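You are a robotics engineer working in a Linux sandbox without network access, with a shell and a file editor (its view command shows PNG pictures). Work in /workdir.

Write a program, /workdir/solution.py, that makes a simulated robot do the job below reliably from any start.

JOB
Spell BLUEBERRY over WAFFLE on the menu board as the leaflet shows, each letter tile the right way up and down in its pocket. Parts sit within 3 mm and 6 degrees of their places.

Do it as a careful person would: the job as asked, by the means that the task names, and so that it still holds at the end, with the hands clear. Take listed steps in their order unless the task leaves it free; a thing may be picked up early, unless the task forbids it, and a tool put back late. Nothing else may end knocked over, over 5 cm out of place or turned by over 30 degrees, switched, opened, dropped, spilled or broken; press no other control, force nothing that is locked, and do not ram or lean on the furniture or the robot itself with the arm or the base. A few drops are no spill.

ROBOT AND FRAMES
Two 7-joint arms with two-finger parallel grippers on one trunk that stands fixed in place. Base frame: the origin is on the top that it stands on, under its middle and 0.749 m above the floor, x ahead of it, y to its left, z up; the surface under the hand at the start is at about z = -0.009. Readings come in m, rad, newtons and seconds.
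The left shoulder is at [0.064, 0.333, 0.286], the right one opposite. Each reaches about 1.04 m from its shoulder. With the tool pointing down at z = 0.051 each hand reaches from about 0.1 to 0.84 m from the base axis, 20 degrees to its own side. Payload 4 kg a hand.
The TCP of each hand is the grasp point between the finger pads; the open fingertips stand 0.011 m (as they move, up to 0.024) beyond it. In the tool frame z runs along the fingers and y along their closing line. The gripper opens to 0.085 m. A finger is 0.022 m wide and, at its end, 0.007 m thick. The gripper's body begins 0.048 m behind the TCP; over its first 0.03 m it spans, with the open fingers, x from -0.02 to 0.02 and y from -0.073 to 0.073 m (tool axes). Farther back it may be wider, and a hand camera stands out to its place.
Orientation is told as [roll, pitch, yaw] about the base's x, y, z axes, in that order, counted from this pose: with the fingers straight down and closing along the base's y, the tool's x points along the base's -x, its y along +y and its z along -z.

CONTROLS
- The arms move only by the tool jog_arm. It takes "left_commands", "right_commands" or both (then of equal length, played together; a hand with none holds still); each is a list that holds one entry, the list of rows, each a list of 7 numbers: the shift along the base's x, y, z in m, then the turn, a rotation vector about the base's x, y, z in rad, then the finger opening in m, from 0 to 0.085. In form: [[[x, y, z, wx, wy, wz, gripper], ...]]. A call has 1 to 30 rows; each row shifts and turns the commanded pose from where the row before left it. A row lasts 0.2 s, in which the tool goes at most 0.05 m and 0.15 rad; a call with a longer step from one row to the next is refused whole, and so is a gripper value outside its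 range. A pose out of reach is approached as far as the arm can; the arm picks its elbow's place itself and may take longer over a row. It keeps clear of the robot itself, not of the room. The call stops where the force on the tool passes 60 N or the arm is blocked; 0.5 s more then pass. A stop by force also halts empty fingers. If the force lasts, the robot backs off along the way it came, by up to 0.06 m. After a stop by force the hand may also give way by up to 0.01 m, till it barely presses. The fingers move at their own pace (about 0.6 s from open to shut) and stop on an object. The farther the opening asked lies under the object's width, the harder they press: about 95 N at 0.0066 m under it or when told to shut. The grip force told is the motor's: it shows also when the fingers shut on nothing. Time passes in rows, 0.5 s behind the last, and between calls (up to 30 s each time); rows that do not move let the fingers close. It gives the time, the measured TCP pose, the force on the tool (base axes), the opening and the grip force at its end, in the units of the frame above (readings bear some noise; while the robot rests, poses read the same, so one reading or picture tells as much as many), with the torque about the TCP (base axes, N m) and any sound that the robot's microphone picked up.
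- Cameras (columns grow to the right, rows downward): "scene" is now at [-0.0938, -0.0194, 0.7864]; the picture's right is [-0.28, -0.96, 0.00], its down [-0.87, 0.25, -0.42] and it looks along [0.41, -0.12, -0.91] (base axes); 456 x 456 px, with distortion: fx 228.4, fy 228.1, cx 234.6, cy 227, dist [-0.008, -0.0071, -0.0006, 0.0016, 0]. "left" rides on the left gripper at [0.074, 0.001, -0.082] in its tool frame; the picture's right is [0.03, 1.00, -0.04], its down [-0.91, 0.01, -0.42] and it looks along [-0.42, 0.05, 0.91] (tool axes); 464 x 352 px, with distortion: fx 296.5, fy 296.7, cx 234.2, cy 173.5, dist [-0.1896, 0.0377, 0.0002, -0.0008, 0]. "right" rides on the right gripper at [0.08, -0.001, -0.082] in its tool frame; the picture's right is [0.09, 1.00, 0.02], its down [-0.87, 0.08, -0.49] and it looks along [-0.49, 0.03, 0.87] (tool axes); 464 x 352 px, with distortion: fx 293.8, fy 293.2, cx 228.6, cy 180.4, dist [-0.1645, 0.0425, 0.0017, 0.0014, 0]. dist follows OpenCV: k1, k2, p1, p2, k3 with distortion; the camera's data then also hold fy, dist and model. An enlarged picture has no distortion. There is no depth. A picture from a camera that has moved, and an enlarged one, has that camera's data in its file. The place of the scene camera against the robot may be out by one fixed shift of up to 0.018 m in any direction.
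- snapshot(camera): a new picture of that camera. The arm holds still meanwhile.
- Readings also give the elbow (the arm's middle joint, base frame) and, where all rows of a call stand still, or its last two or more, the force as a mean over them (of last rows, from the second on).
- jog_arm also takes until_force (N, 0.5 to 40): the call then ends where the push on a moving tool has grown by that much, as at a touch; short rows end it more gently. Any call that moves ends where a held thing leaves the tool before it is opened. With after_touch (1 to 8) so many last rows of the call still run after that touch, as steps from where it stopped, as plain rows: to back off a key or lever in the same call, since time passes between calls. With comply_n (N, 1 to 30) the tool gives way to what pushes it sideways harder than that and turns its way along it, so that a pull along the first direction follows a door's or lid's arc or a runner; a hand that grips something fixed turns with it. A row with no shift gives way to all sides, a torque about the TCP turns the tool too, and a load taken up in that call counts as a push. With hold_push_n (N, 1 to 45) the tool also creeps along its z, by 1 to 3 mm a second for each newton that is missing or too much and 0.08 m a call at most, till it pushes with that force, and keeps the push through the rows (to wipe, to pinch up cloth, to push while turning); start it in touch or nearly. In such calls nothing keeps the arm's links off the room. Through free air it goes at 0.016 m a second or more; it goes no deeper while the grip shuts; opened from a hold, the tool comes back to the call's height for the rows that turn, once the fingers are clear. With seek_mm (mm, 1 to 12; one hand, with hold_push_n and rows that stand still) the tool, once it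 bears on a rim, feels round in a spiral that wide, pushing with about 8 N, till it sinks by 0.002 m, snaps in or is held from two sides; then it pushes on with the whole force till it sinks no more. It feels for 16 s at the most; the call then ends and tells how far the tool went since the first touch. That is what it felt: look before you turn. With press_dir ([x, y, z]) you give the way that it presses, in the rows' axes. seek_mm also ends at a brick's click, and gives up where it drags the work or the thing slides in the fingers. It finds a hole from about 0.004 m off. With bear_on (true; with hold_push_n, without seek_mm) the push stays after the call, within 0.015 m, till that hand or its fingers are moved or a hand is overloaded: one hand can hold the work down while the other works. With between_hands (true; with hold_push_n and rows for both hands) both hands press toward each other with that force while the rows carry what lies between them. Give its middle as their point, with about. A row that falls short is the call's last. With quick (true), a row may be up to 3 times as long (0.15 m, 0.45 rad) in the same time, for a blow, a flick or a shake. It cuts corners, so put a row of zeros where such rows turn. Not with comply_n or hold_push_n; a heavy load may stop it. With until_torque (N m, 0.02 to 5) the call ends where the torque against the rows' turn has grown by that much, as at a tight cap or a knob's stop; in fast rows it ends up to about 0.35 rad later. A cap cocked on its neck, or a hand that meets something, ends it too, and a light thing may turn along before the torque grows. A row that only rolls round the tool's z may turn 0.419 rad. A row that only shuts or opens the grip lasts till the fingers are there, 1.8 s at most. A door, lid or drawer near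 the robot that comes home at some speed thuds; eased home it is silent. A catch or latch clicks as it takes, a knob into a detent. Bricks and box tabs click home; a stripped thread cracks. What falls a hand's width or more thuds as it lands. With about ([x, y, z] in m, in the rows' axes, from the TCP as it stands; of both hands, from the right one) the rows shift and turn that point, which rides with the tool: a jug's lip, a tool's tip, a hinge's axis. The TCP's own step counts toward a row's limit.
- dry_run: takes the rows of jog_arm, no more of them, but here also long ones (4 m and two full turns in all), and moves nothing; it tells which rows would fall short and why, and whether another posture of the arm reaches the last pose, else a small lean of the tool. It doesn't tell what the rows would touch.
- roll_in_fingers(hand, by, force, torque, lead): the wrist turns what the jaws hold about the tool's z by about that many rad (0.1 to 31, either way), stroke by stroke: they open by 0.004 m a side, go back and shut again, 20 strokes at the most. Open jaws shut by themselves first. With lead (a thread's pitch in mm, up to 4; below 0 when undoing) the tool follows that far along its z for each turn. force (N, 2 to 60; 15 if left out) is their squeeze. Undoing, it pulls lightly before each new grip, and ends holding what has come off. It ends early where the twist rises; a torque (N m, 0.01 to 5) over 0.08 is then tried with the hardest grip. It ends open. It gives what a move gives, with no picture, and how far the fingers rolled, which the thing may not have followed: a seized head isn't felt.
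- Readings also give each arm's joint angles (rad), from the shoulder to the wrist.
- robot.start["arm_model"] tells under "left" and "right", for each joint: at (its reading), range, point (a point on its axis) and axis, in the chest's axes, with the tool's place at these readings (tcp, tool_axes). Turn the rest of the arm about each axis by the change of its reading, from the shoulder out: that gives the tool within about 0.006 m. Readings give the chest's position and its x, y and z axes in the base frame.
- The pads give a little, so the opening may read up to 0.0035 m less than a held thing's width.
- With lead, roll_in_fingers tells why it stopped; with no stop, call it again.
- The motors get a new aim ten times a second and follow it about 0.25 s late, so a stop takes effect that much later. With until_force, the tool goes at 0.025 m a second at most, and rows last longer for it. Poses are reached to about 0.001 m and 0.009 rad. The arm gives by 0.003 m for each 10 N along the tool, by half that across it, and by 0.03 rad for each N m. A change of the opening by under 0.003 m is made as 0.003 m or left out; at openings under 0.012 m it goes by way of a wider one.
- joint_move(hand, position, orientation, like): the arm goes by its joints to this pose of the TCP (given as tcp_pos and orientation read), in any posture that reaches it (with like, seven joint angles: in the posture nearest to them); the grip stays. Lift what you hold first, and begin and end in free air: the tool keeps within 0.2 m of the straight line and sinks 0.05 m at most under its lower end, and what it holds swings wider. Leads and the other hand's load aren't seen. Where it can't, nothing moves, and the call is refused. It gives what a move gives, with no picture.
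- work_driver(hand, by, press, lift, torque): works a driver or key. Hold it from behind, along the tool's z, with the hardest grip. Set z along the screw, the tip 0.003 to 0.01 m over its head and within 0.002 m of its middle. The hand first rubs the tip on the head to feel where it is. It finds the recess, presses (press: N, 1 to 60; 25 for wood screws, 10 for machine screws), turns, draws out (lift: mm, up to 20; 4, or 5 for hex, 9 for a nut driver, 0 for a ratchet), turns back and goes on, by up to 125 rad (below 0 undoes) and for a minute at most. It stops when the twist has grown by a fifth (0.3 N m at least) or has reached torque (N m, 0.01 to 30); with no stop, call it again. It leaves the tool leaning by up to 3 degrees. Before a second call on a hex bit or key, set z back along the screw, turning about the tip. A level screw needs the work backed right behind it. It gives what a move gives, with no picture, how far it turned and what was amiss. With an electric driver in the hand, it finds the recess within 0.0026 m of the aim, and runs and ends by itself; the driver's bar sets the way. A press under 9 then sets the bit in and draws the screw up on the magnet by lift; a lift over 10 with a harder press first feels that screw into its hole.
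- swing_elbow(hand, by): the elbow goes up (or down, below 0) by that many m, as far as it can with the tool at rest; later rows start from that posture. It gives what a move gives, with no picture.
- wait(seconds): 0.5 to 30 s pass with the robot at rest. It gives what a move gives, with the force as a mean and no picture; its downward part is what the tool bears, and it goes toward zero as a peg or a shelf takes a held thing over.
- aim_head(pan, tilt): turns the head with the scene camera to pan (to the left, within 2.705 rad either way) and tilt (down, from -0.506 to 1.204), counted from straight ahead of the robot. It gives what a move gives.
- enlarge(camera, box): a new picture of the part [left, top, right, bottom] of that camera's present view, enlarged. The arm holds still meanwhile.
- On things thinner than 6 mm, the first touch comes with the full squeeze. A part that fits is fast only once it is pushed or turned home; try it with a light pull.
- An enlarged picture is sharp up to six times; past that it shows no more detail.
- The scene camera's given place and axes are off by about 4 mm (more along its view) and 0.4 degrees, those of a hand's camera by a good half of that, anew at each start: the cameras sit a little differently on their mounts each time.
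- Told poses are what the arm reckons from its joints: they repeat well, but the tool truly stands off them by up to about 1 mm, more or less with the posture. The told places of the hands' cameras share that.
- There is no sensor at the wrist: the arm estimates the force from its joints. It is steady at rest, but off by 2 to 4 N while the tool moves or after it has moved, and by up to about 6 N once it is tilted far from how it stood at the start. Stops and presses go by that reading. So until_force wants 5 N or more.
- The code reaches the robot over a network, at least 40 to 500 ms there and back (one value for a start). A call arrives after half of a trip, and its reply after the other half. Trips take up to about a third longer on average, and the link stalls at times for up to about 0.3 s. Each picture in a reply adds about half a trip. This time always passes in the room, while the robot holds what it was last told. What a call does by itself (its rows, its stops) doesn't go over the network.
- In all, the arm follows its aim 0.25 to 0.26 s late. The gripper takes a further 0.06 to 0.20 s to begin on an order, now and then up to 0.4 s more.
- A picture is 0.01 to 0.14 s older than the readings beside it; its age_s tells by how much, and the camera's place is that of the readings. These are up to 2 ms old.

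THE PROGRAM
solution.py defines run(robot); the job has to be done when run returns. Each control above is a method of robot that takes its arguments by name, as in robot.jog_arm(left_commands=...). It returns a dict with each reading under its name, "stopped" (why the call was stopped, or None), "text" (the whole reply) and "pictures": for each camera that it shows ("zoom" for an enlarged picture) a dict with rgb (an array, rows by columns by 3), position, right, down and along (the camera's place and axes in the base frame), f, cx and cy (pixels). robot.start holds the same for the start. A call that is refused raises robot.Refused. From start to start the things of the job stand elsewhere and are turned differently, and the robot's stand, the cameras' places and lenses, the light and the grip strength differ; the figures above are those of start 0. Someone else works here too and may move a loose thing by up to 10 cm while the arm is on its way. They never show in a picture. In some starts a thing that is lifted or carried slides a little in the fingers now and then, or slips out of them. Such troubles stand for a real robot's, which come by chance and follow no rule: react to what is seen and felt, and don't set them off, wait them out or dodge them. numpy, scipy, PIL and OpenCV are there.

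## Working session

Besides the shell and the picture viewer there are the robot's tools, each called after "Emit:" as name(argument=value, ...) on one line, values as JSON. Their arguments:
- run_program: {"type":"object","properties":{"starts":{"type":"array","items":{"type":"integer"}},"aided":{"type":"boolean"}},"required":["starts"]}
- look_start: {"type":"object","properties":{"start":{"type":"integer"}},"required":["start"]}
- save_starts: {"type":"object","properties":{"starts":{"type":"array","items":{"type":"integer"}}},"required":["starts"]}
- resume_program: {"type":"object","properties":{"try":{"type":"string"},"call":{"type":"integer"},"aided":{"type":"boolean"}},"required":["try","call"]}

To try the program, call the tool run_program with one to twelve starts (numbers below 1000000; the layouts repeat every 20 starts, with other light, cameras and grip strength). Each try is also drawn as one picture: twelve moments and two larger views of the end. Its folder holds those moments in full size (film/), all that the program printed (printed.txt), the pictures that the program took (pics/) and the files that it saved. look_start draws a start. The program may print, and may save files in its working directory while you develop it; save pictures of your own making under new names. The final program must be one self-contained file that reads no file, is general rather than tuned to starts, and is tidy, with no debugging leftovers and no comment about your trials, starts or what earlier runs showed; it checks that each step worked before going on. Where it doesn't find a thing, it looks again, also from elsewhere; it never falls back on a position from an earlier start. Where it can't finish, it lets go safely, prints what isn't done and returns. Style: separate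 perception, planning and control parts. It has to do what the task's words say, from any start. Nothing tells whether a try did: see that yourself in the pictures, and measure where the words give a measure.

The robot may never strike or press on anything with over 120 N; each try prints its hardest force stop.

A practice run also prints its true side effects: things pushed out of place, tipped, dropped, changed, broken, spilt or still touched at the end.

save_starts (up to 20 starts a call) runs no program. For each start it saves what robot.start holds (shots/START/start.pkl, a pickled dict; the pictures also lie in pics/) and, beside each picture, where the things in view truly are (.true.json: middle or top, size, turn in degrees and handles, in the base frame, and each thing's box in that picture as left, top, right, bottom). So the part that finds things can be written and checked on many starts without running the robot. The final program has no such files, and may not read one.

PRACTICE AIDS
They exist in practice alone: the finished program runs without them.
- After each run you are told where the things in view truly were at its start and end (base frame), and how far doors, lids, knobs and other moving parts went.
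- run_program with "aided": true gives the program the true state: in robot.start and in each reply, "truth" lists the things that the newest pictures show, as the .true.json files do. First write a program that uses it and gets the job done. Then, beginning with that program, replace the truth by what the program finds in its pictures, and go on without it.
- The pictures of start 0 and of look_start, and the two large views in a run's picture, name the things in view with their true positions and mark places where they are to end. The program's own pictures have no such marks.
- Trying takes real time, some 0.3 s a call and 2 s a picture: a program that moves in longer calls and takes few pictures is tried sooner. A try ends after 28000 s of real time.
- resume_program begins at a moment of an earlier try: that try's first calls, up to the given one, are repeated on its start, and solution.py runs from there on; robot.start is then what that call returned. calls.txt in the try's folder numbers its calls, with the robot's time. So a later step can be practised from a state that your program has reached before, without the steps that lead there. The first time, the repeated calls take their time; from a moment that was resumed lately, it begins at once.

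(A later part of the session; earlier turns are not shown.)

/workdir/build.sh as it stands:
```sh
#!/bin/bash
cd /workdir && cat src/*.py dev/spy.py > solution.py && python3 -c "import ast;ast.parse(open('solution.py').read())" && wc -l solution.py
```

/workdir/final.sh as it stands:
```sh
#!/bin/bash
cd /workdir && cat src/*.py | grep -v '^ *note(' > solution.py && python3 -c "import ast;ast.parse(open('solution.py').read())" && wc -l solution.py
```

View /workdir/runs/023_start142/film.png

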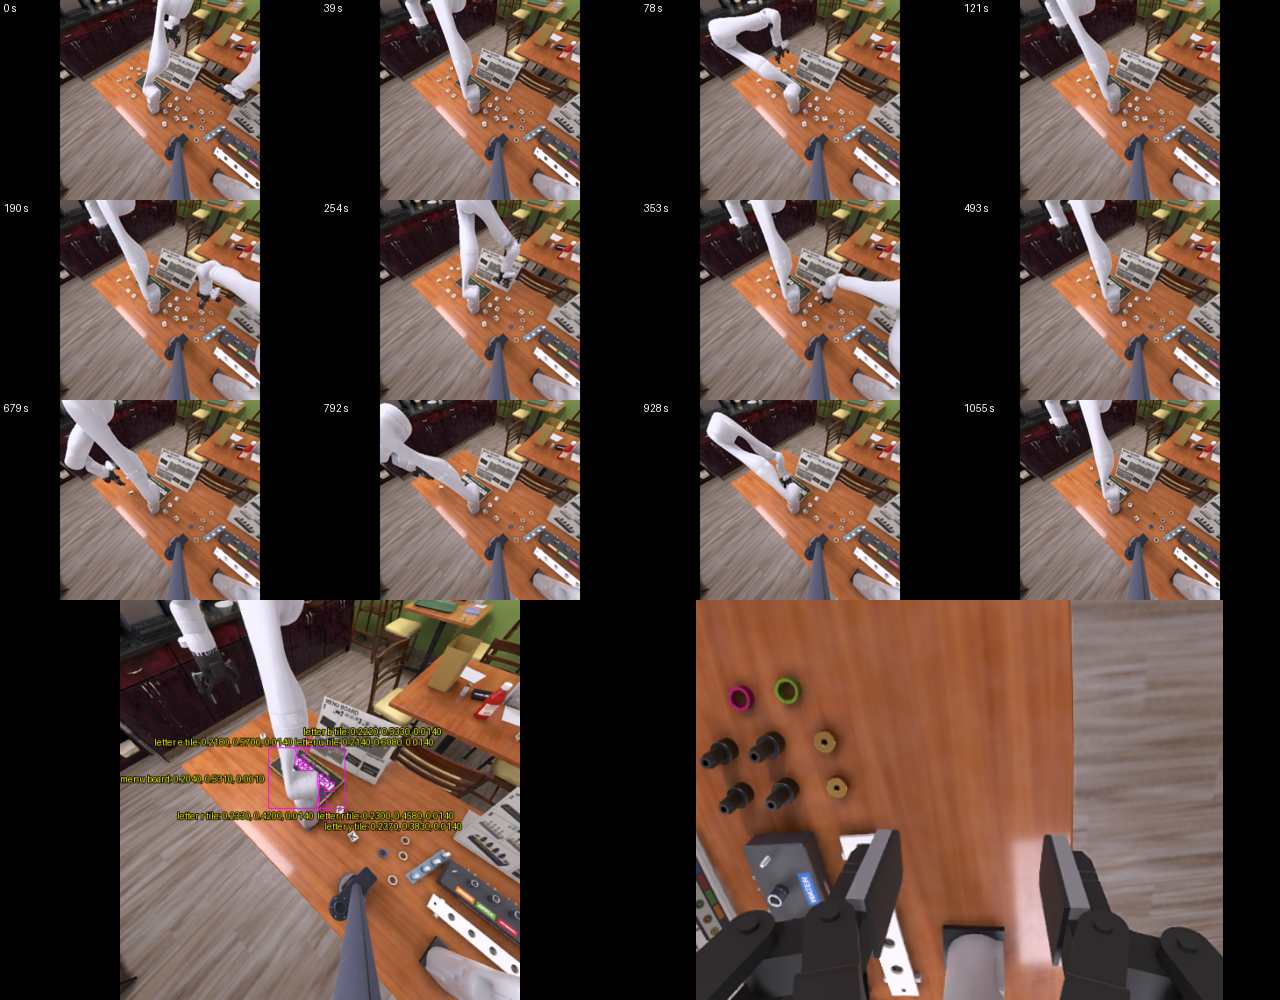

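```bash
cd /workdir && cp -r src /tmp/src_023 && ./final.sh && python3 dev/lint.py; grep -n 'note(\|open(\|pickle\|truth\|TODO\|debug' solution.py; awk 'length>100' solution.py | wc -l; grep -n '#' solution.py | grep -v '# ====\|# ----' | cut -c1-140; md5sum solution.py
```

```text
2203 solution.py
unused def run
unused globals {'run'}
  '")\n    job.report()\n'
0
26:# Shapes
28:# Nominal sizes. The whole set is some percent larger or smaller; that scale is
29:# measured. In a thing's own frame x runs along the writing, y up the letters
30:# and z out of the face.
34:SPELLING = "".join(WORDS)  # also the leaflet's order of work
36:TILE = np.array([32, 40, 18]) * MM  # origin: middle of the lettered face
39:BOARD = np.array([380, 210, 22]) * MM  # origin: middle of the slate's surface
43:RIM_OUTER = np.array([19.5, 23.5]) * MM  # half sizes
45:RIM_CHAMFER = np.array([1.25, 1.45]) * MM  # wide, deep
50:# The leaflet stands like a tent. Its corners in widths, from the middle of its front foot.
53:# Letter outlines in mm, ink to the left of the line; "|" begins a hole.
54:# K, P and T are known only so that they are not taken for other letters.
85:# Straight edges of the board's heading in mm, paint to the left of the line.
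103:# Geometry
197:# Geometry: the robot's own shape
199:# Balls are rows of x, y, z and radius.
203:CAMERA_PLACE = np.array([0.078, 0, -0.082])  # in the tool frame, near enough for planning
247:        self.limits[6] += (-0.2, 0.2)  # the elbow gives way for the last bit of roll
288:# Perception: pictures and edges
414:Fit = namedtuple("Fit", "pose points met")  # the edge points in view, and which of them were met
425:    moved = np.zeros(7)  # the seventh unknown is how far blur widens the bright side, in pixels
458:# Perception: tiles
465:SHAPE_GRID = grid(2.4, 2.4, 0.2)[..., :2]  # in standard deviations of the ink
615:# Perception: tiles by their outline
618:BLANK = "?"  # stands for the letter of a tile that lies on another face
619:RESTS = turn(np.pi * np.array([  # on its back, on an end, on a side, and the reverse of these
707:# Perception: board and leaflet
711:PLAN_GRID = grid(0.5, 1.05, PLAN_STEP) + [0.3, 0, 0]  # the table top within the arms' reach
713:# How far a fit may move the board: the search widths of its passes in mm, and its freedom.
856:# Perception: calibration
864:        self.pixel = np.inf  # the pixel size of the picture that gave the pose
865:        self.pocket = None  # the number of its own pocket, once it is seen to sit there
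911:    for softness in (0.25, 0.45):  # wild sightings count less and less
918:# Perception: the map
921:CLOSE = 0.8 * MM  # the pixel size up to which a picture tells how a tile sits
930:        self.doubt = 0.03  # how far off all places may be until the cameras are calibrated
934:        self.trail = []  # where tiles were last had that may be missing now
935:        self.early_views, self.sightings = [], []  # what the calibration goes by
936:        self.places = []  # where things of the job were seen: nothing tall stands among them
1227:# Planning: room and routes
1230:HIGH = 0.37  # a TCP height at which the hand clears everything on the table
1232:Route = namedtuple("Route", "tools posture")  # the poses of its rows, and the posture at its end
1380:# Planning: grips, moves and viewpoints
1383:# A grip's quarter is its turn about the face; even ones close along the letter's height, as
1384:# the pockets need. Its lean is about the closing line, and lifts the camera if positive.
1385:Grip = namedtuple("Grip", "side quarter lean cost width tool")  # `tool` is in the tile's frame
1386:Move = namedtuple("Move", "cost tile grip source target pocket")  # no pocket: onto the table
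1631:# Control: arms and cameras
1638:FAULTS = (Setback, ValueError, cv2.error)  # the last two come of fits that have no solution
1665:        self.aim = self.tool  # rows count from the commanded pose, which is only estimated
1776:PARKED_ANGLES = [-1.57, 0.3, 0, 1.3, 0, 1.6, 0]  # of either arm: out to its side, elbow up
1784:        self.active = None  # the side of the arm that is not parked
1817:            if arm.posture.angles[1] < 0:  # a shoulder that has turned over has little range left
1832:# Control: looking
1976:# Control: moving a tile
1979:DOWN, ON_CHAMFER = 1.8 * MM, 4.5 * MM  # how far over its seat a tile stops, at the most
1989:        self.load = None  # the tile's pose in the tool frame while it is held
1997:            if self.load is None or self.arm.holds_something():  # a slip is not the grip's fault
2025:        seen = [tile] if tile.letter == BLANK else []  # that one has just been seen from all round
2131:# Control: the job
2135:MOST_SEARCHES = 3  # for one pocket's tile
c08640e72d5931eaa430faddf92d4c8c  solution.py
```

Emit:
run_program(starts=[160,161,162,163,164,165,166,167,168,169])

```text
start 160: the program ran to its end; ended at 969 s after 417 calls; force stops 0; side effects: none; picture: runs/024_start160/film.png
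truly, at the start (base frame, m): menu board middle [0.319, -0.191, 0.002], turned -94.0 degrees; letter b tile middle [0.167, 0.054, 0.0], turned -84.0 degrees; letter l tile middle [0.334, -0.505, 0.0], turned 57.0 degrees; letter u tile middle [0.531, 0.034, 0.0], turned 4.0 degrees; letter e tile middle [0.29, 0.097, 0.0], turned 74.0 degrees; letter r tile middle [0.358, 0.103, 0.0], turned -98.0 degrees; letter r tile middle [0.26, -0.41, 0.0], turned -119.0 degrees; letter y tile middle [0.399, 0.152, 0.0], turned -110.0 degrees; letter w tile middle [0.476, -0.499, 0.0], turned -44.0 degrees; letter a tile middle [0.396, -0.431, 0.0], turned 16.0 degrees; letter f tile middle [0.329, 0.329, 0.0], turned 85.0 degrees; letter f tile middle [0.217, 0.147, 0.0], turned -164.0 degrees; letter l tile middle [0.317, -0.571, 0.0], turned 7.0 degrees; letter e tile middle [0.428, 0.043, 0.0], turned -158.0 degrees; leaflet middle [0.6, -0.238, 0.133], turned -92.0 degrees; letter t tile middle [0.443, 0.241, 0.0], turned -65.0 degrees
truly, at the end (base frame, m): menu board middle [0.319, -0.191, 0.002], turned -94.0 degrees; letter b tile middle [0.336, -0.192, 0.014], turned -94.0 degrees; letter l tile middle [0.266, -0.243, 0.014], turned -93.0 degrees; letter u tile middle [0.34, -0.119, 0.014], turned -94.0 degrees; letter e tile middle [0.264, -0.28, 0.014], turned -94.0 degrees; letter b tile middle [0.345, -0.045, 0.014], turned -94.0 degrees; letter e tile middle [0.333, -0.229, 0.014], turned -94.0 degrees; letter r tile middle [0.331, -0.266, 0.014], turned -94.0 degrees; letter r tile middle [0.329, -0.303, 0.014], turned -94.0 degrees; letter y tile middle [0.326, -0.339, 0.014], turned -94.0 degrees; letter w tile middle [0.276, -0.096, 0.014], turned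 -94.0 degrees; letter a tile middle [0.273, -0.133, 0.014], turned -94.0 degrees; letter f tile middle [0.268, -0.206, 0.014], turned -94.0 degrees; letter f tile middle [0.271, -0.17, 0.014], turned -94.0 degrees; letter l tile middle [0.342, -0.081, 0.014], turned -94.0 degrees; letter e tile middle [0.338, -0.156, 0.014], turned -94.0 degrees
Done: the board reads BLUEBERRY over WAFFLE.

start 161: the program ran to its end; ended at 941 s after 380 calls; force stops 0; side effects: none; picture: runs/024_start161/film.png
truly, at the start (base frame, m): menu board middle [0.381, 0.294, 0.001], turned -94.0 degrees; letter b tile middle [0.328, -0.014, -0.001], turned -3.0 degrees; letter l tile middle [0.399, 0.028, -0.001], turned 161.0 degrees; letter e tile middle [0.358, 0.63, -0.001], turned -38.0 degrees; letter b tile middle [0.103, 0.12, -0.001], turned 148.0 degrees; letter e tile middle [0.277, 0.582, -0.001], turned -93.0 degrees; letter r tile middle [0.252, 0.049, -0.001], turned -150.0 degrees; letter r tile middle [0.468, 0.548, -0.001], turned -167.0 degrees; letter y tile middle [0.48, -0.031, -0.001], turned 97.0 degrees; letter w tile middle [0.447, -0.086, -0.001], turned -98.0 degrees; letter a tile middle [0.481, -0.151, -0.001], turned -61.0 degrees; letter f tile middle [0.346, 0.737, -0.001], turned 49.0 degrees; letter f tile middle [0.54, 0.603, -0.001], turned -170.0 degrees; letter l tile middle [0.201, 0.438, -0.001], turned 116.0 degrees; letter e tile middle [0.362, 0.534, -0.001], turned 79.0 degrees; letter p tile middle [0.331, 0.041, -0.001], turned -88.0 degrees
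truly, at the end (base frame, m): menu board middle [0.381, 0.294, 0.001], turned -94.0 degrees; letter b tile middle [0.409, 0.442, 0.013], turned -94.0 degrees; letter l tile middle [0.407, 0.405, 0.013], turned -94.0 degrees; letter u tile middle [0.404, 0.367, 0.013], turned -94.0 degrees; letter e tile middle [0.401, 0.33, 0.013], turned -95.0 degrees; letter b tile middle [0.398, 0.293, 0.013], turned -95.0 degrees; letter e tile middle [0.324, 0.205, 0.013], turned -95.0 degrees; letter r tile middle [0.393, 0.219, 0.013], turned -94.0 degrees; letter r tile middle [0.39, 0.181, 0.013], turned -94.0 degrees; letter y tile middle [0.387, 0.144, 0.013], turned -94.0 degrees; letter w tile middle [0.338, 0.391, 0.013], turned -94.0 degrees; letter a tile middle [0.335, 0.354, 0.013], turned -95.0 degrees; letter f tile middle [0.329, 0.28, 0.013], turned -94.0 degrees; letter f tile middle [0.333, 0.317, 0.013], turned -94.0 degrees; letter l tile middle [0.327, 0.242, 0.013], turned -94.0 degrees; letter e tile middle [0.395, 0.256, 0.013], turned -94.0 degrees
Done: the board reads BLUEBERRY over WAFFLE.

start 162: the program ran to its end; ended at 2042 s after 882 calls; force stops 0; side effects: none; picture: runs/024_start162/film.png
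truly, at the start (base frame, m): menu board middle [0.204, 0.531, 0.001], turned -84.0 degrees; letter b tile middle [0.197, 0.766, -0.001], turned 58.0 degrees; letter l tile middle [0.289, 0.267, -0.001], turned 110.0 degrees; letter u tile middle [0.24, 0.843, -0.001], turned -129.0 degrees; letter e tile middle [0.075, 0.809, -0.001], turned 103.0 degrees; letter b tile middle [0.214, 0.192, -0.001], turned 108.0 degrees; letter e tile middle [-0.016, 0.66, -0.001], turned -166.0 degrees; letter r tile middle [0.356, 0.031, -0.001], turned -6.0 degrees; letter r tile middle [-0.019, 0.84, -0.001], turned -93.0 degrees; letter y tile middle [0.034, 0.17, -0.001], turned 149.0 degrees; letter w tile middle [0.372, 0.195, -0.001], turned 16.0 degrees; letter a tile middle [-0.007, 0.57, -0.001], turned 121.0 degrees; letter f tile middle [0.115, 0.245, -0.001], turned 166.0 degrees; letter f tile middle [0.275, 0.765, -0.001], turned -124.0 degrees; letter l tile middle [0.198, 0.087, -0.001], turned -121.0 degrees; letter e tile middle [0.378, 0.766, -0.001], turned -47.0 degrees
truly, at the end (base frame, m): menu board middle [0.204, 0.531, 0.001], turned -84.0 degrees; letter b tile middle [0.222, 0.533, 0.014], turned -84.0 degrees; letter l tile middle [0.16, 0.47, 0.014], turned -84.0 degrees; letter u tile middle [0.214, 0.608, 0.014], turned -85.0 degrees; letter e tile middle [0.218, 0.57, 0.014], turned -84.0 degrees; letter b tile middle [0.206, 0.683, 0.014], turned -84.0 degrees; letter e tile middle [0.225, 0.496, 0.014], turned -84.0 degrees; letter r tile middle [0.229, 0.458, 0.014], turned -84.0 degrees; letter r tile middle [0.234, 0.421, 0.014], turned -84.0 degrees; letter y tile middle [0.238, 0.383, 0.014], turned -83.0 degrees; letter w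 tile middle [0.144, 0.62, 0.014], turned -84.0 degrees; letter a tile middle [0.148, 0.582, 0.014], turned -84.0 degrees; letter f tile middle [0.156, 0.508, 0.014], turned -84.0 degrees; letter f tile middle [0.152, 0.545, 0.014], turned -84.0 degrees; letter l tile middle [0.209, 0.646, 0.014], turned -84.0 degrees; letter e tile middle [0.164, 0.433, 0.014], turned -84.0 degrees
Setback: the U does not show where it was.
Setback: the left hand lost its tile.
Setback: the U does not show where it was.
Setback: the B does not show where it was.
Setback: the B does not show where it was.
Setback: the R does not show where it was.
Done: the board reads BLUEBERRY over WAFFLE.

start 163: the program ran to its end; ended at 786 s after 413 calls; force stops 0; side effects: none; picture: runs/024_start163/film.png
truly, at the start (base frame, m): menu board middle [0.329, -0.034, 0.002], turned -86.0 degrees; letter b tile middle [0.424, -0.387, 0.0], turned -131.0 degrees; letter l tile middle [0.33, -0.394, 0.0], turned 99.0 degrees; letter u tile middle [0.182, -0.351, 0.0], turned 79.0 degrees; letter e tile middle [0.157, -0.22, 0.0], turned -71.0 degrees; letter b tile middle [0.154, 0.113, 0.0], turned 176.0 degrees; letter e tile middle [0.245, 0.42, 0.0], turned 32.0 degrees; letter r tile middle [0.273, -0.472, 0.0], turned 79.0 degrees; letter r tile middle [0.548, 0.275, 0.0], turned 114.0 degrees; letter y tile middle [0.367, 0.216, 0.0], turned 98.0 degrees; letter w tile middle [0.252, 0.327, 0.0], turned -155.0 degrees; letter a tile middle [0.177, 0.301, 0.0], turned -14.0 degrees; letter f tile middle [0.57, 0.127, 0.0], turned 45.0 degrees; letter f tile middle [0.505, -0.4, 0.0], turned -7.0 degrees; letter l tile middle [0.33, 0.369, 0.0], turned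 -170.0 degrees; letter e tile middle [0.4, -0.268, 0.0], turned -175.0 degrees
truly, at the end (base frame, m): menu board middle [0.329, -0.034, 0.002], turned -86.0 degrees; letter b tile middle [0.346, -0.033, 0.014], turned -87.0 degrees; letter l tile middle [0.339, 0.078, 0.014], turned -86.0 degrees; letter u tile middle [0.341, 0.041, 0.014], turned -87.0 degrees; letter e tile middle [0.348, -0.07, 0.014], turned -86.0 degrees; letter b tile middle [0.336, 0.116, 0.014], turned -86.0 degrees; letter e tile middle [0.286, -0.13, 0.014], turned -86.0 degrees; letter r tile middle [0.352, -0.144, 0.014], turned -86.0 degrees; letter r tile middle [0.351, -0.106, 0.014], turned -86.0 degrees; letter y tile middle [0.355, -0.181, 0.014], turned -86.0 degrees; letter w tile middle [0.274, 0.056, 0.014], turned -87.0 degrees; letter a tile middle [0.276, 0.019, 0.014], turned -87.0 degrees; letter f tile middle [0.281, -0.055, 0.014], turned -87.0 degrees; letter f tile middle [0.279, -0.019, 0.014], turned -87.0 degrees; letter l tile middle [0.283, -0.092, 0.014], turned -86.0 degrees; letter e tile middle [0.344, 0.005, 0.014], turned -87.0 degrees
Done: the board reads BLUEBERRY over WAFFLE.

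start 164: the program ran to its end; ended at 857 s after 444 calls; force stops 0; side effects: none; picture: runs/024_start164/film.png
truly, at the start (base frame, m): menu board middle [0.314, 0.043, 0.006], turned -94.0 degrees; letter l tile middle [0.355, -0.286, 0.004], turned -52.0 degrees; letter u tile middle [0.367, 0.281, 0.004], turned -66.0 degrees; letter e tile middle [0.4, -0.383, 0.004], turned -179.0 degrees; letter b tile middle [0.516, -0.283, 0.004], turned 2.0 degrees; letter e tile middle [0.027, 0.221, 0.004], turned -89.0 degrees; letter r tile middle [0.492, -0.216, 0.004], turned -116.0 degrees; letter r tile middle [0.0, 0.168, 0.004], turned -107.0 degrees; letter y tile middle [0.346, 0.518, 0.004], turned 39.0 degrees; letter w tile middle [0.197, 0.368, 0.004], turned -83.0 degrees; letter a tile middle [0.239, -0.365, 0.004], turned -6.0 degrees; letter f tile middle [0.588, -0.287, 0.004], turned 179.0 degrees; letter f tile middle [0.294, -0.259, 0.004], turned 88.0 degrees; letter l tile middle [0.239, 0.31, 0.004], turned -77.0 degrees; letter e tile middle [0.351, 0.346, 0.004], turned 117.0 degrees; letter t tile middle [0.42, 0.425, 0.004], turned -29.0 degrees
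truly, at the end (base frame, m): menu board middle [0.314, 0.043, 0.006], turned -94.0 degrees; letter b tile middle [0.333, 0.042, 0.019], turned -94.0 degrees; letter l tile middle [0.255, -0.016, 0.019], turned -94.0 degrees; letter u tile middle [0.339, 0.125, 0.019], turned -94.0 degrees; letter e tile middle [0.336, 0.084, 0.019], turned -94.0 degrees; letter b tile middle [0.345, 0.207, 0.019], turned -94.0 degrees; letter e tile middle [0.252, -0.057, 0.019], turned -94.0 degrees; letter r tile middle [0.325, -0.083, 0.019], turned -94.0 degrees; letter r tile middle [0.328, -0.041, 0.019], turned -94.0 degrees; letter y tile middle [0.322, -0.124, 0.019], turned -94.0 degrees; letter w tile middle [0.266, 0.151, 0.019], turned -94.0 degrees; letter a tile middle [0.263, 0.11, 0.019], turned -94.0 degrees; letter f tile middle [0.261, 0.068, 0.019], turned -94.0 degrees; letter f tile middle [0.258, 0.026, 0.019], turned -94.0 degrees; letter l tile middle [0.342, 0.166, 0.019], turned -94.0 degrees; letter e tile middle [0.331, 0.0, 0.019], turned -94.0 degrees
Setback: the L does not show where it was.
Done: the board reads BLUEBERRY over WAFFLE.

start 165: the program ran to its end; ended at 814 s after 407 calls; force stops 0; side effects: none; picture: runs/024_start165/film.png
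truly, at the start (base frame, m): menu board middle [0.29, -0.1, 0.008], turned -87.0 degrees; letter b tile middle [0.209, -0.487, 0.006], turned 55.0 degrees; letter l tile middle [0.329, -0.438, 0.006], turned -89.0 degrees; letter u tile middle [0.276, 0.341, 0.006], turned 85.0 degrees; letter e tile middle [0.098, -0.234, 0.006], turned 33.0 degrees; letter b tile middle [0.415, -0.574, 0.006], turned 91.0 degrees; letter e tile middle [0.25, 0.23, 0.006], turned 66.0 degrees; letter r tile middle [0.37, -0.35, 0.006], turned -128.0 degrees; letter r tile middle [0.44, 0.129, 0.006], turned 138.0 degrees; letter y tile middle [0.286, 0.417, 0.006], turned 162.0 degrees; letter w tile middle [0.088, 0.059, 0.006], turned 87.0 degrees; letter a tile middle [0.424, -0.44, 0.006], turned -12.0 degrees; letter f tile middle [0.285, -0.494, 0.006], turned -172.0 degrees; letter f tile middle [0.172, 0.288, 0.006], turned -176.0 degrees; letter l tile middle [0.339, 0.165, 0.006], turned 24.0 degrees; letter e tile middle [0.508, 0.116, 0.006], turned -84.0 degrees
truly, at the end (base frame, m): menu board middle [0.29, -0.1, 0.008], turned -87.0 degrees; letter b tile middle [0.309, -0.099, 0.022], turned -87.0 degrees; letter l tile middle [0.239, -0.165, 0.022], turned -87.0 degrees; letter u tile middle [0.304, -0.017, 0.022], turned -87.0 degrees; letter e tile middle [0.242, -0.206, 0.022], turned -87.0 degrees; letter b tile middle [0.3, 0.065, 0.022], turned -87.0 degrees; letter e tile middle [0.307, -0.058, 0.022], turned -87.0 degrees; letter r tile middle [0.316, -0.222, 0.022], turned -87.0 degrees; letter r tile middle [0.314, -0.181, 0.022], turned -87.0 degrees; letter y tile middle [0.318, -0.263, 0.022], turned -87.0 degrees; letter w tile middle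 [0.23, -0.001, 0.022], turned -87.0 degrees; letter a tile middle [0.232, -0.042, 0.022], turned -87.0 degrees; letter f tile middle [0.235, -0.083, 0.022], turned -87.0 degrees; letter f tile middle [0.237, -0.124, 0.022], turned -87.0 degrees; letter l tile middle [0.302, 0.023, 0.022], turned -87.0 degrees; letter e tile middle [0.312, -0.14, 0.022], turned -87.0 degrees
Setback: the L does not show where it was.
Done: the board reads BLUEBERRY over WAFFLE.

start 166: the program ran to its end; ended at 980 s after 428 calls; force stops 0; side effects: none; picture: runs/024_start166/film.png
truly, at the start (base frame, m): menu board middle [0.311, 0.136, 0.008], turned -103.0 degrees; letter b tile middle [0.454, 0.42, 0.006], turned 33.0 degrees; letter l tile middle [0.346, 0.641, 0.006], turned -125.0 degrees; letter u tile middle [0.44, -0.197, 0.006], turned -124.0 degrees; letter e tile middle [0.308, 0.393, 0.006], turned -130.0 degrees; letter b tile middle [0.495, -0.093, 0.006], turned -120.0 degrees; letter r tile middle [0.085, -0.021, 0.006], turned 95.0 degrees; letter r tile middle [0.285, -0.194, 0.006], turned 69.0 degrees; letter y tile middle [0.187, 0.336, 0.006], turned 161.0 degrees; letter a tile middle [0.118, -0.169, 0.006], turned 95.0 degrees; letter f tile middle [0.401, -0.316, 0.006], turned -71.0 degrees; letter f tile middle [0.379, 0.375, 0.006], turned -174.0 degrees; letter l tile middle [0.318, 0.504, 0.006], turned 80.0 degrees; letter e tile middle [0.382, -0.224, 0.006], turned -103.0 degrees; letter p tile middle [0.296, -0.111, 0.006], turned -86.0 degrees; leaflet middle [0.589, 0.143, 0.122], turned -99.0 degrees
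truly, at the end (base frame, m): menu board middle [0.311, 0.136, 0.008], turned -103.0 degrees; letter b tile middle [0.366, 0.291, 0.021], turned -103.0 degrees; letter l tile middle [0.358, 0.251, 0.021], turned -103.0 degrees; letter u tile middle [0.349, 0.211, 0.021], turned -103.0 degrees; letter e tile middle [0.321, 0.092, 0.021], turned -103.0 degrees; letter b tile middle [0.33, 0.131, 0.021], turned -103.0 degrees; letter e tile middle [0.235, 0.048, 0.021], turned -103.0 degrees; letter r tile middle [0.302, 0.012, 0.021], turned -103.0 degrees; letter r tile middle [0.311, 0.052, 0.021], turned -103.0 degrees; letter y tile middle [0.293, -0.028, 0.021], turned -103.0 degrees; letter w tile middle [0.281, 0.248, 0.021], turned -103.0 degrees; letter a tile middle [0.272, 0.208, 0.021], turned -103.0 degrees; letter f tile middle [0.263, 0.168, 0.021], turned -103.0 degrees; letter f tile middle [0.254, 0.129, 0.021], turned -103.0 degrees; letter l tile middle [0.244, 0.088, 0.021], turned -103.0 degrees; letter e tile middle [0.339, 0.171, 0.021], turned -103.0 degrees
Setback: the fingers did not close on the W.
Setback: the W does not show where it was.
Done: the board reads BLUEBERRY over WAFFLE.

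start 167: the program ran to its end; ended at 725 s after 386 calls; force stops 0; side effects: none; picture: runs/024_start167/film.png
truly, at the start (base frame, m): menu board middle [0.347, 0.003, 0.001], turned -93.0 degrees; letter b tile middle [0.307, 0.266, -0.001], turned -78.0 degrees; letter l tile middle [0.073, -0.115, -0.001], turned -71.0 degrees; letter u tile middle [0.472, -0.262, -0.001], turned 89.0 degrees; letter e tile middle [0.35, -0.25, -0.001], turned 117.0 degrees; letter b tile middle [0.268, -0.339, -0.001], turned 91.0 degrees; letter e tile middle [0.303, 0.342, -0.001], turned -68.0 degrees; letter r tile middle [0.164, 0.316, -0.001], turned -103.0 degrees; letter r tile middle [0.211, 0.371, -0.001], turned -129.0 degrees; letter y tile middle [0.465, 0.32, -0.001], turned -51.0 degrees; letter w tile middle [0.415, 0.487, -0.001], turned 70.0 degrees; letter a tile middle [0.375, 0.29, -0.001], turned -72.0 degrees; letter f tile middle [0.421, -0.25, -0.001], turned -179.0 degrees; letter f tile middle [0.472, -0.323, -0.001], turned -12.0 degrees; letter l tile middle [0.262, -0.411, -0.001], turned -146.0 degrees; letter e tile middle [0.152, 0.142, -0.001], turned 147.0 degrees
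truly, at the end (base frame, m): menu board middle [0.347, 0.003, 0.001], turned -93.0 degrees; letter b tile middle [0.374, 0.154, 0.014], turned -93.0 degrees; letter l tile middle [0.371, 0.116, 0.014], turned -93.0 degrees; letter u tile middle [0.37, 0.078, 0.014], turned -93.0 degrees; letter e tile middle [0.367, 0.04, 0.014], turned -93.0 degrees; letter b tile middle [0.365, 0.002, 0.014], turned -94.0 degrees; letter e tile middle [0.292, -0.088, 0.014], turned -93.0 degrees; letter r tile middle [0.36, -0.073, 0.014], turned -93.0 degrees; letter r tile middle [0.359, -0.111, 0.014], turned -93.0 degrees; letter y tile middle [0.356, -0.148, 0.014], turned -93.0 degrees; letter w tile middle [0.303, 0.101, 0.014], turned -93.0 degrees; letter a tile middle [0.3, 0.063, 0.014], turned -94.0 degrees; letter f tile middle [0.296, -0.012, 0.014], turned -93.0 degrees; letter f tile middle [0.298, 0.025, 0.014], turned -93.0 degrees; letter l tile middle [0.294, -0.05, 0.014], turned -93.0 degrees; letter e tile middle [0.363, -0.036, 0.014], turned -93.0 degrees
Done: the board reads BLUEBERRY over WAFFLE.

start 168: the program ran to its end; ended at 934 s after 411 calls; force stops 0; side effects: none; picture: runs/024_start168/film.png
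truly, at the start (base frame, m): menu board middle [0.369, -0.08, 0.005], turned -98.0 degrees; letter b tile middle [0.139, 0.218, 0.003], turned 84.0 degrees; letter l tile middle [0.45, -0.386, 0.003], turned -143.0 degrees; letter u tile middle [0.346, 0.257, 0.003], turned 38.0 degrees; letter e tile middle [0.423, -0.532, 0.003], turned 95.0 degrees; letter b tile middle [0.459, 0.356, 0.003], turned 71.0 degrees; letter e tile middle [0.155, -0.299, 0.003], turned -35.0 degrees; letter r tile middle [0.392, -0.313, 0.003], turned -89.0 degrees; letter r tile middle [0.328, 0.188, 0.003], turned 91.0 degrees; letter y tile middle [0.39, 0.165, 0.003], turned 155.0 degrees; letter a tile middle [0.438, 0.139, 0.003], turned 61.0 degrees; letter f tile middle [0.114, 0.087, 0.003], turned 8.0 degrees; letter f tile middle [0.207, -0.242, 0.003], turned 70.0 degrees; letter l tile middle [0.321, -0.463, 0.003], turned -112.0 degrees; letter e tile middle [0.5, 0.213, 0.003], turned 15.0 degrees; leaflet middle [0.598, -0.13, 0.123], turned -100.0 degrees
truly, at the end (base frame, m): menu board middle [0.369, -0.08, 0.005], turned -98.0 degrees; letter b tile middle [0.386, -0.082, 0.017], turned -98.0 degrees; letter l tile middle [0.401, 0.028, 0.017], turned -97.0 degrees; letter u tile middle [0.396, -0.008, 0.017], turned -98.0 degrees; letter e tile middle [0.391, -0.045, 0.017], turned -98.0 degrees; letter b tile middle [0.406, 0.065, 0.017], turned -98.0 degrees; letter e tile middle [0.308, -0.166, 0.017], turned -98.0 degrees; letter r tile middle [0.371, -0.193, 0.017], turned -98.0 degrees; letter r tile middle [0.377, -0.156, 0.017], turned -98.0 degrees; letter y tile middle [0.367, -0.229, 0.017], turned -98.0 degrees; letter w tile middle [0.332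, 0.018, 0.017], turned -98.0 degrees; letter a tile middle [0.328, -0.018, 0.017], turned -98.0 degrees; letter f tile middle [0.323, -0.055, 0.017], turned -97.0 degrees; letter f tile middle [0.318, -0.092, 0.017], turned -98.0 degrees; letter l tile middle [0.312, -0.129, 0.017], turned -97.0 degrees; letter e tile middle [0.381, -0.119, 0.017], turned -98.0 degrees
Done: the board reads BLUEBERRY over WAFFLE.

start 169: the program ran to its end; ended at 987 s after 413 calls; force stops 0; side effects: none; picture: runs/024_start169/film.png
truly, at the start (base frame, m): menu board middle [0.394, -0.062, 0.007], turned -84.0 degrees; letter b tile middle [0.591, -0.446, 0.005], turned -47.0 degrees; letter l tile middle [0.356, -0.438, 0.005], turned -174.0 degrees; letter u tile middle [0.445, -0.321, 0.005], turned -18.0 degrees; letter e tile middle [0.431, -0.391, 0.005], turned 99.0 degrees; letter b tile middle [0.24, 0.317, 0.005], turned 171.0 degrees; letter e tile middle [0.353, 0.388, 0.005], turned 75.0 degrees; letter r tile middle [0.576, -0.327, 0.005], turned 108.0 degrees; letter r tile middle [0.222, 0.441, 0.005], turned 23.0 degrees; letter y tile middle [0.2, 0.148, 0.005], turned -90.0 degrees; letter w tile middle [0.315, 0.254, 0.005], turned 76.0 degrees; letter a tile middle [0.128, -0.269, 0.005], turned 30.0 degrees; letter f tile middle [0.401, 0.18, 0.005], turned 134.0 degrees; letter f tile middle [0.19, -0.454, 0.005], turned -34.0 degrees; letter l tile middle [0.461, 0.284, 0.005], turned -175.0 degrees; letter e tile middle [0.139, 0.224, 0.005], turned -75.0 degrees
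truly, at the end (base frame, m): menu board middle [0.394, -0.062, 0.007], turned -84.0 degrees; letter b tile middle [0.395, 0.088, 0.019], turned -84.0 degrees; letter l tile middle [0.35, -0.123, 0.019], turned -84.0 degrees; letter u tile middle [0.403, 0.014, 0.019], turned -84.0 degrees; letter e tile middle [0.407, -0.023, 0.019], turned -84.0 degrees; letter b tile middle [0.411, -0.06, 0.019], turned -84.0 degrees; letter e tile middle [0.414, -0.097, 0.019], turned -84.0 degrees; letter r tile middle [0.418, -0.134, 0.019], turned -84.0 degrees; letter r tile middle [0.422, -0.171, 0.019], turned -84.0 degrees; letter y tile middle [0.426, -0.207, 0.019], turned -84.0 degrees; letter w tile middle [0.335, 0.025, 0.019], turned -84.0 degrees; letter a tile middle [0.338, -0.012, 0.019], turned -84.0 degrees; letter f tile middle [0.342, -0.048, 0.019], turned -84.0 degrees; letter f tile middle [0.347, -0.086, 0.019], turned -84.0 degrees; letter l tile middle [0.399, 0.051, 0.019], turned -84.0 degrees; letter e tile middle [0.354, -0.159, 0.019], turned -84.0 degrees
Setback: the L does not show where it was.
Done: the board reads BLUEBERRY over WAFFLE.
```

```bash
cd /workdir && cp solution.py /tmp/solution_024.py; ls runs/024_start162; ls runs/024_start162/film; head -c 600 runs/024_start162/calls.txt; ls runs/024_start162/pics | wc -l
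```

```text
calls.txt
film
film.png
pics
printed.txt
solution.py
00_0s.png
01_56s.png
02_148s.png
03_235s.png
04_389s.png
05_593s.png
06_908s.png
07_1072s.png
08_1303s.png
09_1454s.png
10_1837s.png
11_2042s.png
1 1.3 s jog_arm
2 2.7 s jog_arm
3 3.1 s dry_run
4 7.5 s jog_arm
5 7.8 s dry_run
6 14.8 s jog_arm
7 17.8 s jog_arm
8 21.0 s swing_elbow
9 21.3 s snapshot
10 40.8 s enlarge
11 44.0 s snapshot
12 44.5 s enlarge
13 46.1 s dry_run
14 49.9 s jog_arm
15 50.2 s snapshot
16 51.8 s dry_run
17 55.6 s jog_arm
18 55.9 s snapshot
19 56.5 s enlarge
20 59.0 s enlarge
21 60.4 s enlarge
22 63.5 s enlarge
23 64.8 s enlarge
24 65.5 s enlarge
25 66.8 s enlarge
26 68.4 s dry_run
27 75.3 s jog_arm
28 78.2 s jog_arm
29 78.5 s snapshot
30 79.8 s dry_run
31 84.6 s jog_arm
32 84.9 s snapshot
33 86.6 s dry_run
34 90.8 s 476
```

```bash
cd /workdir && ./build.sh && cat src/35_world.py
```

```text
2263 solution.py
# =============================================================================
# Perception: the map
# =============================================================================

CLOSE = 0.8 * MM  # the pixel size up to which a picture tells how a tile sits


class World:
    """What is known about the table top."""

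    def __init__(self):
        self.fixes = {camera: np.eye(4) for camera in ("scene",) + SIDES}
        self.table, self.scale = 0.0, 1.0
        self.doubt = 0.03  # how far off all places may be until the cameras are calibrated
        self.board = self.leaflet = None
        self.board_in_doubt = False
        self.tiles = []
        self.trail = []  # where tiles were last had that may be missing now
        self.early_views, self.sightings = [], []  # what the calibration goes by
        self.places = []  # where things of the job were seen: nothing tall stands among them
        self.bare = np.zeros(PLAN_GRID.shape[:2], bool)

    # ---- questions

    def pocket(self, number):
        """The pose of a tile that is down in this pocket."""
        return self.board.pose @ frame((POCKETS[number] + TILE[2] * UP) * self.scale)

    def filled(self):
        return [tile.pocket for tile in self.tiles if tile.pocket is not None]

    def loose(self, letters=(*GLYPHS, BLANK)):
        return [tile for tile in self.tiles if tile.letter in letters and tile.pocket is None]

    def on_table(self, pose):
        """Does a tile at this pose lie flat on the table, face up?"""
        return abs(pose[2, 3] - self.level(TILE[2])) < MM and tilt_of(pose) < 0.01

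    def fallen(self):
        return [tile for tile in self.loose(SPELLING + BLANK) if not self.on_table(tile.pose)]

    def missing(self):
        """Are tiles needed that are not on the map, with their letter or as blank ones?"""
        letters = Counter(tile.letter for tile in self.tiles)
        return sum((Counter(SPELLING) - letters).values()) > letters[BLANK]

    def tile_box(self, pose):
        return Box(pose @ frame(TILE_MIDDLE * self.scale), TILE * self.scale / 2)

    def resting(self, place, axes):
        """The pose of a tile with these axes that rests on the table at a place."""
        middle = frame((*place[:2], self.level(tile_height(axes) / 2)), axes)
        return middle @ frame(-TILE_MIDDLE * self.scale)

    def board_box(self):
        return Box(at_height(self.board.pose, self.level(BOARD[2] / 2)), BOARD * self.scale / 2)

    def area(self):
        """The part of the table that the job takes up, from the floor to the ceiling."""
        lines = ConvexHull(np.array(self.places)[:, :2]).equations if self.places else [[0, 0, 9]]
        return Convex(np.insert(lines, 2, 0, axis=1))

    def level(self, height):
        return self.table + height * self.scale

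    def over_board(self, pose):
        offsets = np.abs(apply(inverse(self.board.pose), pose[:3, 3]))
        return (offsets < BOARD * self.scale / 2)[:2].all()

    def behind_leaflet(self, eye, place):
        return self.leaflet and self.leaflet.distance(np.linspace(eye, place, 200)).min() < 0

    def hidden(self, eye, place):
        line = np.linspace(eye, place, 200)
        return (self.behind_leaflet(eye, place) or HEAD_MAST.distance(line).min() < 0
                or HEAD_PLATE.distance(line).min() < 10 * MM)

    def faces(self, eye, pose):
        """Does a tile at this pose turn its face to an eye, with nothing between?"""
        return unit(eye - pose[:3, 3]) @ pose[:3, 2] > 0.72 and not self.hidden(eye, pose[:3, 3])

    # ---- board and leaflet

    def search_board(self, view):
        """Look for the board in the whole picture; true if it is there."""
        fit = find_board(view, self.level(SLATE_HEIGHT), self.scale, self.filled())
        if fit and not self.board:
            self.scale *= (view.eye[2] - self.level(SLATE_HEIGHT)) / (view.eye[2] - fit.pose[2, 3])
            self.board = Thing(fit.pose)
        if fit:
            self.move_board(self.lowered(view, fit.pose, SLATE_HEIGHT))
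        return bool(fit)

    def board_fit(self, view, search):
        view = view.without(self.tile_box(tile.pose) for tile in self.loose())
        fit = fit_board(view, self.board.pose, self.scale, self.filled(), search)
        note("board fit", fit.met.sum(), fit.met.mean())
        return fit if fit.met.mean() > 0.7 and tilt_of(fit.pose) < 0.05 else None

    def track_board(self, view):
        """Bring the board's pose up to date, and give the fit if the picture shows enough of it."""
        fit = self.board_fit(view, BOARD_FAR if self.doubt else BOARD_NEAR)
        if not fit or fit.met.sum() < 150 or (self.doubt and fit.met.mean() < 0.85):
            return None
        met = fit.points[fit.met]
        self.sightings.append(sighting(view, self.board, fit.pose, met[::25], self.scale))
        if view.camera in SIDES:
            middle = frame(met.mean(axis=0) * [1, 1, 0] * self.scale)
            self.move_board(self.lowered(view, fit.pose @ middle, SLATE_HEIGHT) @ inverse(middle))
        return fit

    def sighted_pocket(self, view, number):
        """A pocket as a picture from over it shows it; None if the board is not there."""
        fit = self.track_board(view)
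        if not fit and not shows_frame(view, self.board.pose, self.scale):
            return None
        fit = fit or self.board_fit(view, BOARD_SHIFTED) or self.board
        place = apply(fit.pose, (POCKETS[number] + TILE[2] * UP) * self.scale)
        return frame(place, self.board.pose[:3, :3])

    def move_board(self, pose):
        note("board", (pose[:3, 3] - self.board.pose[:3, 3]) / MM, np.degrees(yaw_of(pose)))
        self.board.pose = pose
        self.places.extend(self.board_box().corners())
        for tile in self.tiles:
            self.move_tile(tile, tile.pose if tile.pocket is None else self.pocket(tile.pocket))

    def search_leaflet(self, view):
        points = find_leaflet(view, self.board.pose, self.table, self.scale)
        if points is not None:
            self.leaflet = Convex(ConvexHull(points).equations)
        return points is not None

    def shun_behind_board(self):
        """With no leaflet found, keep out of all the room where it could stand."""
        foot = at_height(self.board.pose, self.table) @ frame((0, BOARD[1] / 2 * self.scale, 0))
        self.leaflet = Convex(ConvexHull(apply(foot, LEAFLET * (0.52, 0.6, 0.45))).equations)

    # ---- tiles

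    def lowered(self, view, pose, height):
        """The flat pose at this height over the table that lies on the same line of sight."""
        return flat(*view.on_level(view.project(pose[:3, 3]), self.level(height))[0], yaw_of(pose))

    def settled(self, view, reading):
        """A reading's pose, set onto the table or the slate if it lies there; None if no tile."""
        place = reading.pose[:3, 3]
        pixel = view.pixel_size(place)
        leeway = self.doubt + 20 * pixel * np.linalg.norm(place - view.eye)
        if self.behind_leaflet(view.eye, place):
            return None
        for on_board in (False, True):
            pose = self.lowered(view, reading.pose, TILE[2] + on_board * SLATE_HEIGHT)
            least, most = -leeway - 12 * MM, leeway + (1.5 if on_board else 7) * MM
            if self.over_board(pose) == on_board and least < place[2] - pose[2, 3] < most:
                lying = fit_tile(view, reading.letter, pose, self.scale, LYING)
                if lying.match > reading.match - 0.02:
                    return lying.pose
        foot = self.tile_box(reading.pose).corners()[:, 2].min() - self.table
        if (pixel < 1.5 * CLOSE and reading.match > 0.9 and self.shows_face(view, reading.pose)
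                and -leeway - 3 * MM < foot < 0.04):
            return shifted(reading.pose, (view.eye - place) * max(-foot, 0) / (view.eye - place)[2])
        return None

    def is_credible(self, view, reading, pose):
        """A letter that is cut off may look like another, and a print elsewhere like a tile."""
        known = {tile.letter for tile in self.tiles if near(tile.pose, pose, 0.015)}
        if known - {reading.letter, BLANK} and not self.shows_face(view, pose):
            return False
        width = 2 * MM + view.pixel_size(pose[:3, 3])
        return (self.over_board(pose) or reading.match > 0.96
                or outline_match([view], self.tile_box(pose).pose[None], self.scale, width) > 0.35)

    def see_tiles(self, view):
        """Enter the tiles that the picture shows; drop those that it should show and doesn't."""
        seen = []
        for reading in read_tiles(view, self.level(TILE[2] + SLATE_HEIGHT / 2), self.scale):
            pose = self.settled(view, reading)
            if pose is not None and self.is_credible(view, reading, pose):
                seen.append(self.enter(view, reading.letter, pose))
        gone = [tile for tile in self.tiles if tile not in seen and self.is_gone(view, tile, seen)]
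        note("tiles", "".join(tile.letter for tile in seen), "gone", "".join(tile.letter for tile in gone))
        for tile in gone:
            self.forget(tile)
        return seen

    def is_gone(self, view, tile, seen):
        pose, middle = tile.pose, self.tile_box(tile.pose).pose
        if any(near(middle, self.tile_box(other.pose).pose, 0.013) for other in seen):
            return True
        view = view.without(self.tile_box(other.pose) for other in self.fallen() if other in seen)
        return (tile.letter != BLANK and self.in_plain_view(view, pose)
                and fit_tile(view, tile.letter, pose, self.scale, LYING).match < 0.8)

    def forget(self, tile):
        self.tiles.remove(tile)
        self.mark_trail(tile.pose)

    def mark_trail(self, pose):
        place = np.r_[pose[:2, 3], self.level(TILE[2])]
        self.trail = [other for other in self.trail if np.linalg.norm(other - place) > 0.05]
        self.trail.append(place)

    def enter(self, view, letter, pose):
        """Put a tile on the map. A poorer picture moves a known tile only where they disagree."""
        place = pose[:3, 3]
        poor = view.camera == "scene" or not self.shows_face(view, pose)
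        pixel = view.pixel_size(place) + poor * CLOSE
        apart = {tile: view.apart(tile.pose[:3, 3], place) for tile in self.tiles
                 if tile.letter == letter and abs(wrap(yaw_of(tile.pose) - yaw_of(pose))) < 0.3}
        tile = min(apart, key=apart.get, default=None)
        if tile is None or apart[tile] > max(0.018, self.doubt):
            tile = Thing(pose, letter)
            self.tiles.append(tile)
            self.places.append(place)
            note("new tile", letter, pose[:3, 3], np.degrees(yaw_of(pose)), np.degrees(tilt_of(pose)))
        if pixel < max(tile.pixel, CLOSE) or apart[tile] > 3 * MM + 3 * pixel:
            tile.pixel = pixel
            self.move_tile(tile, pose)
        if self.on_table(pose):
            points = np.array([[-4, -4, 0], [4, 4, 0]]) * MM
            self.sightings.append(sighting(view, tile, pose, points, self.scale))
        return tile

    def move_tile(self, tile, pose):
        tile.pose = pose
        tile.pocket = next((number for number, letter in enumerate(SPELLING)
                            if letter == tile.letter and self.sits_in(pose, number)), None)

    def sits_in(self, pose, number):
        return near(pose, self.pocket(number), 2.2 * MM, 0.06)

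    def shows_face(self, view, pose):
        return view.shows(apply(pose, FACE_GRID * self.scale), 4).mean() > 0.95

    def in_plain_view(self, view, pose):
        return (view.camera in SIDES and view.pixel_size(pose[:3, 3]) < 1.5 * CLOSE
                and self.shows_face(view, pose) and self.faces(view.eye, pose))

    def held_tile(self, view, letter, expected):
        """The pose of the tile between the fingers, or None.

        One letter tells its slant poorly, so it counts as turned only if that fits much better.
        """
        slid = [shifted(expected, -way * MM * UP) for way in (0, 3, 6, 9)]
        turned = [fit_tile(view, letter, start, self.scale, FREE) for start in slid]
        readings = read_tiles(view, expected[2, 3], self.scale)
        turned += [reading for reading in readings if reading.letter == letter]
        slid += [frame(fit.pose[:3, 3], expected[:3, :3]) for fit in turned]
        fits = [fit_tile(view, letter, start, self.scale, LEVEL) for start in slid]
        fits += [fit._replace(match=fit.match - 0.04) for fit in turned]
        fits = [fit for fit in fits if fit.match > 0.7 and near(fit.pose, expected, 0.016, 0.8)]
        best = max(fits, key=lambda fit: fit.match, default=None)
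        note("held match", *((best.match, np.concatenate(step_between(expected, best.pose)) * 1e3) if best else (0,)))
        return best and best.pose

    # ---- tiles that show no letter

    def without_tiles(self, view):
        return view.without(self.tile_box(tile.pose) for tile in self.tiles)

    def outline_at(self, views, place):
        levels = [self.level(height) for height in (0, SLATE_HEIGHT, SLATE_HEIGHT + TILE[2])]
        return fit_outline(views, place, levels, self.scale)

    def blank_places(self, view):
        """Where the picture shows things like tiles that are not on the map."""
        view = self.without_tiles(view)
        return [spot for spot in pale_spots(view, self.level(0.03))
                if not self.behind_leaflet(view.eye, spot) and self.area().distance(spot) < 0.15
                and self.outline_at([view], spot)[0] > 0.78]

    def see_blank(self, views, place):
        """Enter the tile that pictures from above and from all round show at a place, if any."""
        views = [self.without_tiles(view) for view in views]
        fits = [self.outline_at(views[k:] + views[:k], spot) for k in range(2)
                for spot in pale_spots(views[k], place[2]) if np.linalg.norm(spot - place) < 0.04]
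        match, middle = max(fits, key=lambda fit: fit[0], default=(0, None))
        note("blank", float(match), len(views), place, middle is not None and middle[2, :3])
        if match > 0.5:
            self.tiles.append(Thing(lettered_face(views, middle, self.scale), BLANK))

    # ---- table and cameras

    def see_table(self, view):
        """Note where the picture shows nothing but the even, coloured table top."""
        points = PLAN_GRID + self.table * UP
        plan = cv2.GaussianBlur(sample(view.rgb, view.project(points)), (0, 0), 0.7) + 5
        contrast = np.abs(plan - cv2.GaussianBlur(plan, (0, 0), 4)).max(axis=2) / plan.max(axis=2)
        bare = (contrast < 0.1) & (plan.min(axis=2) < 0.6 * plan.max(axis=2))
        self.bare = np.where(view.shows(points, 12), bare, self.bare)

    def see(self, view):
        """Bring the map up to date with a picture, and give the tiles that it shows."""
        if self.doubt:
            self.early_views.append(view)
        if view.camera == "scene":
            self.see_table(view)
        self.track_board(view)
        return self.see_tiles(view)

    def calibrate(self):
        """Make all pictures so far agree, and draw the map anew from them."""
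        for doubt in (5 * MM, 0):
            solution = calibrate(self.sightings, self.table, self.scale)
            self.fixes, self.table, self.scale, poses = solution
            views, self.doubt = self.early_views, doubt
            self.tiles, self.places, self.early_views, self.sightings = [], [], [], []
            board = poses.get(self.board, self.board.pose)
            self.move_board(at_height(board, self.level(SLATE_HEIGHT)))
            for view in views:
                view.pose = view.told @ self.fixes[view.camera]
                self.see(view)
```

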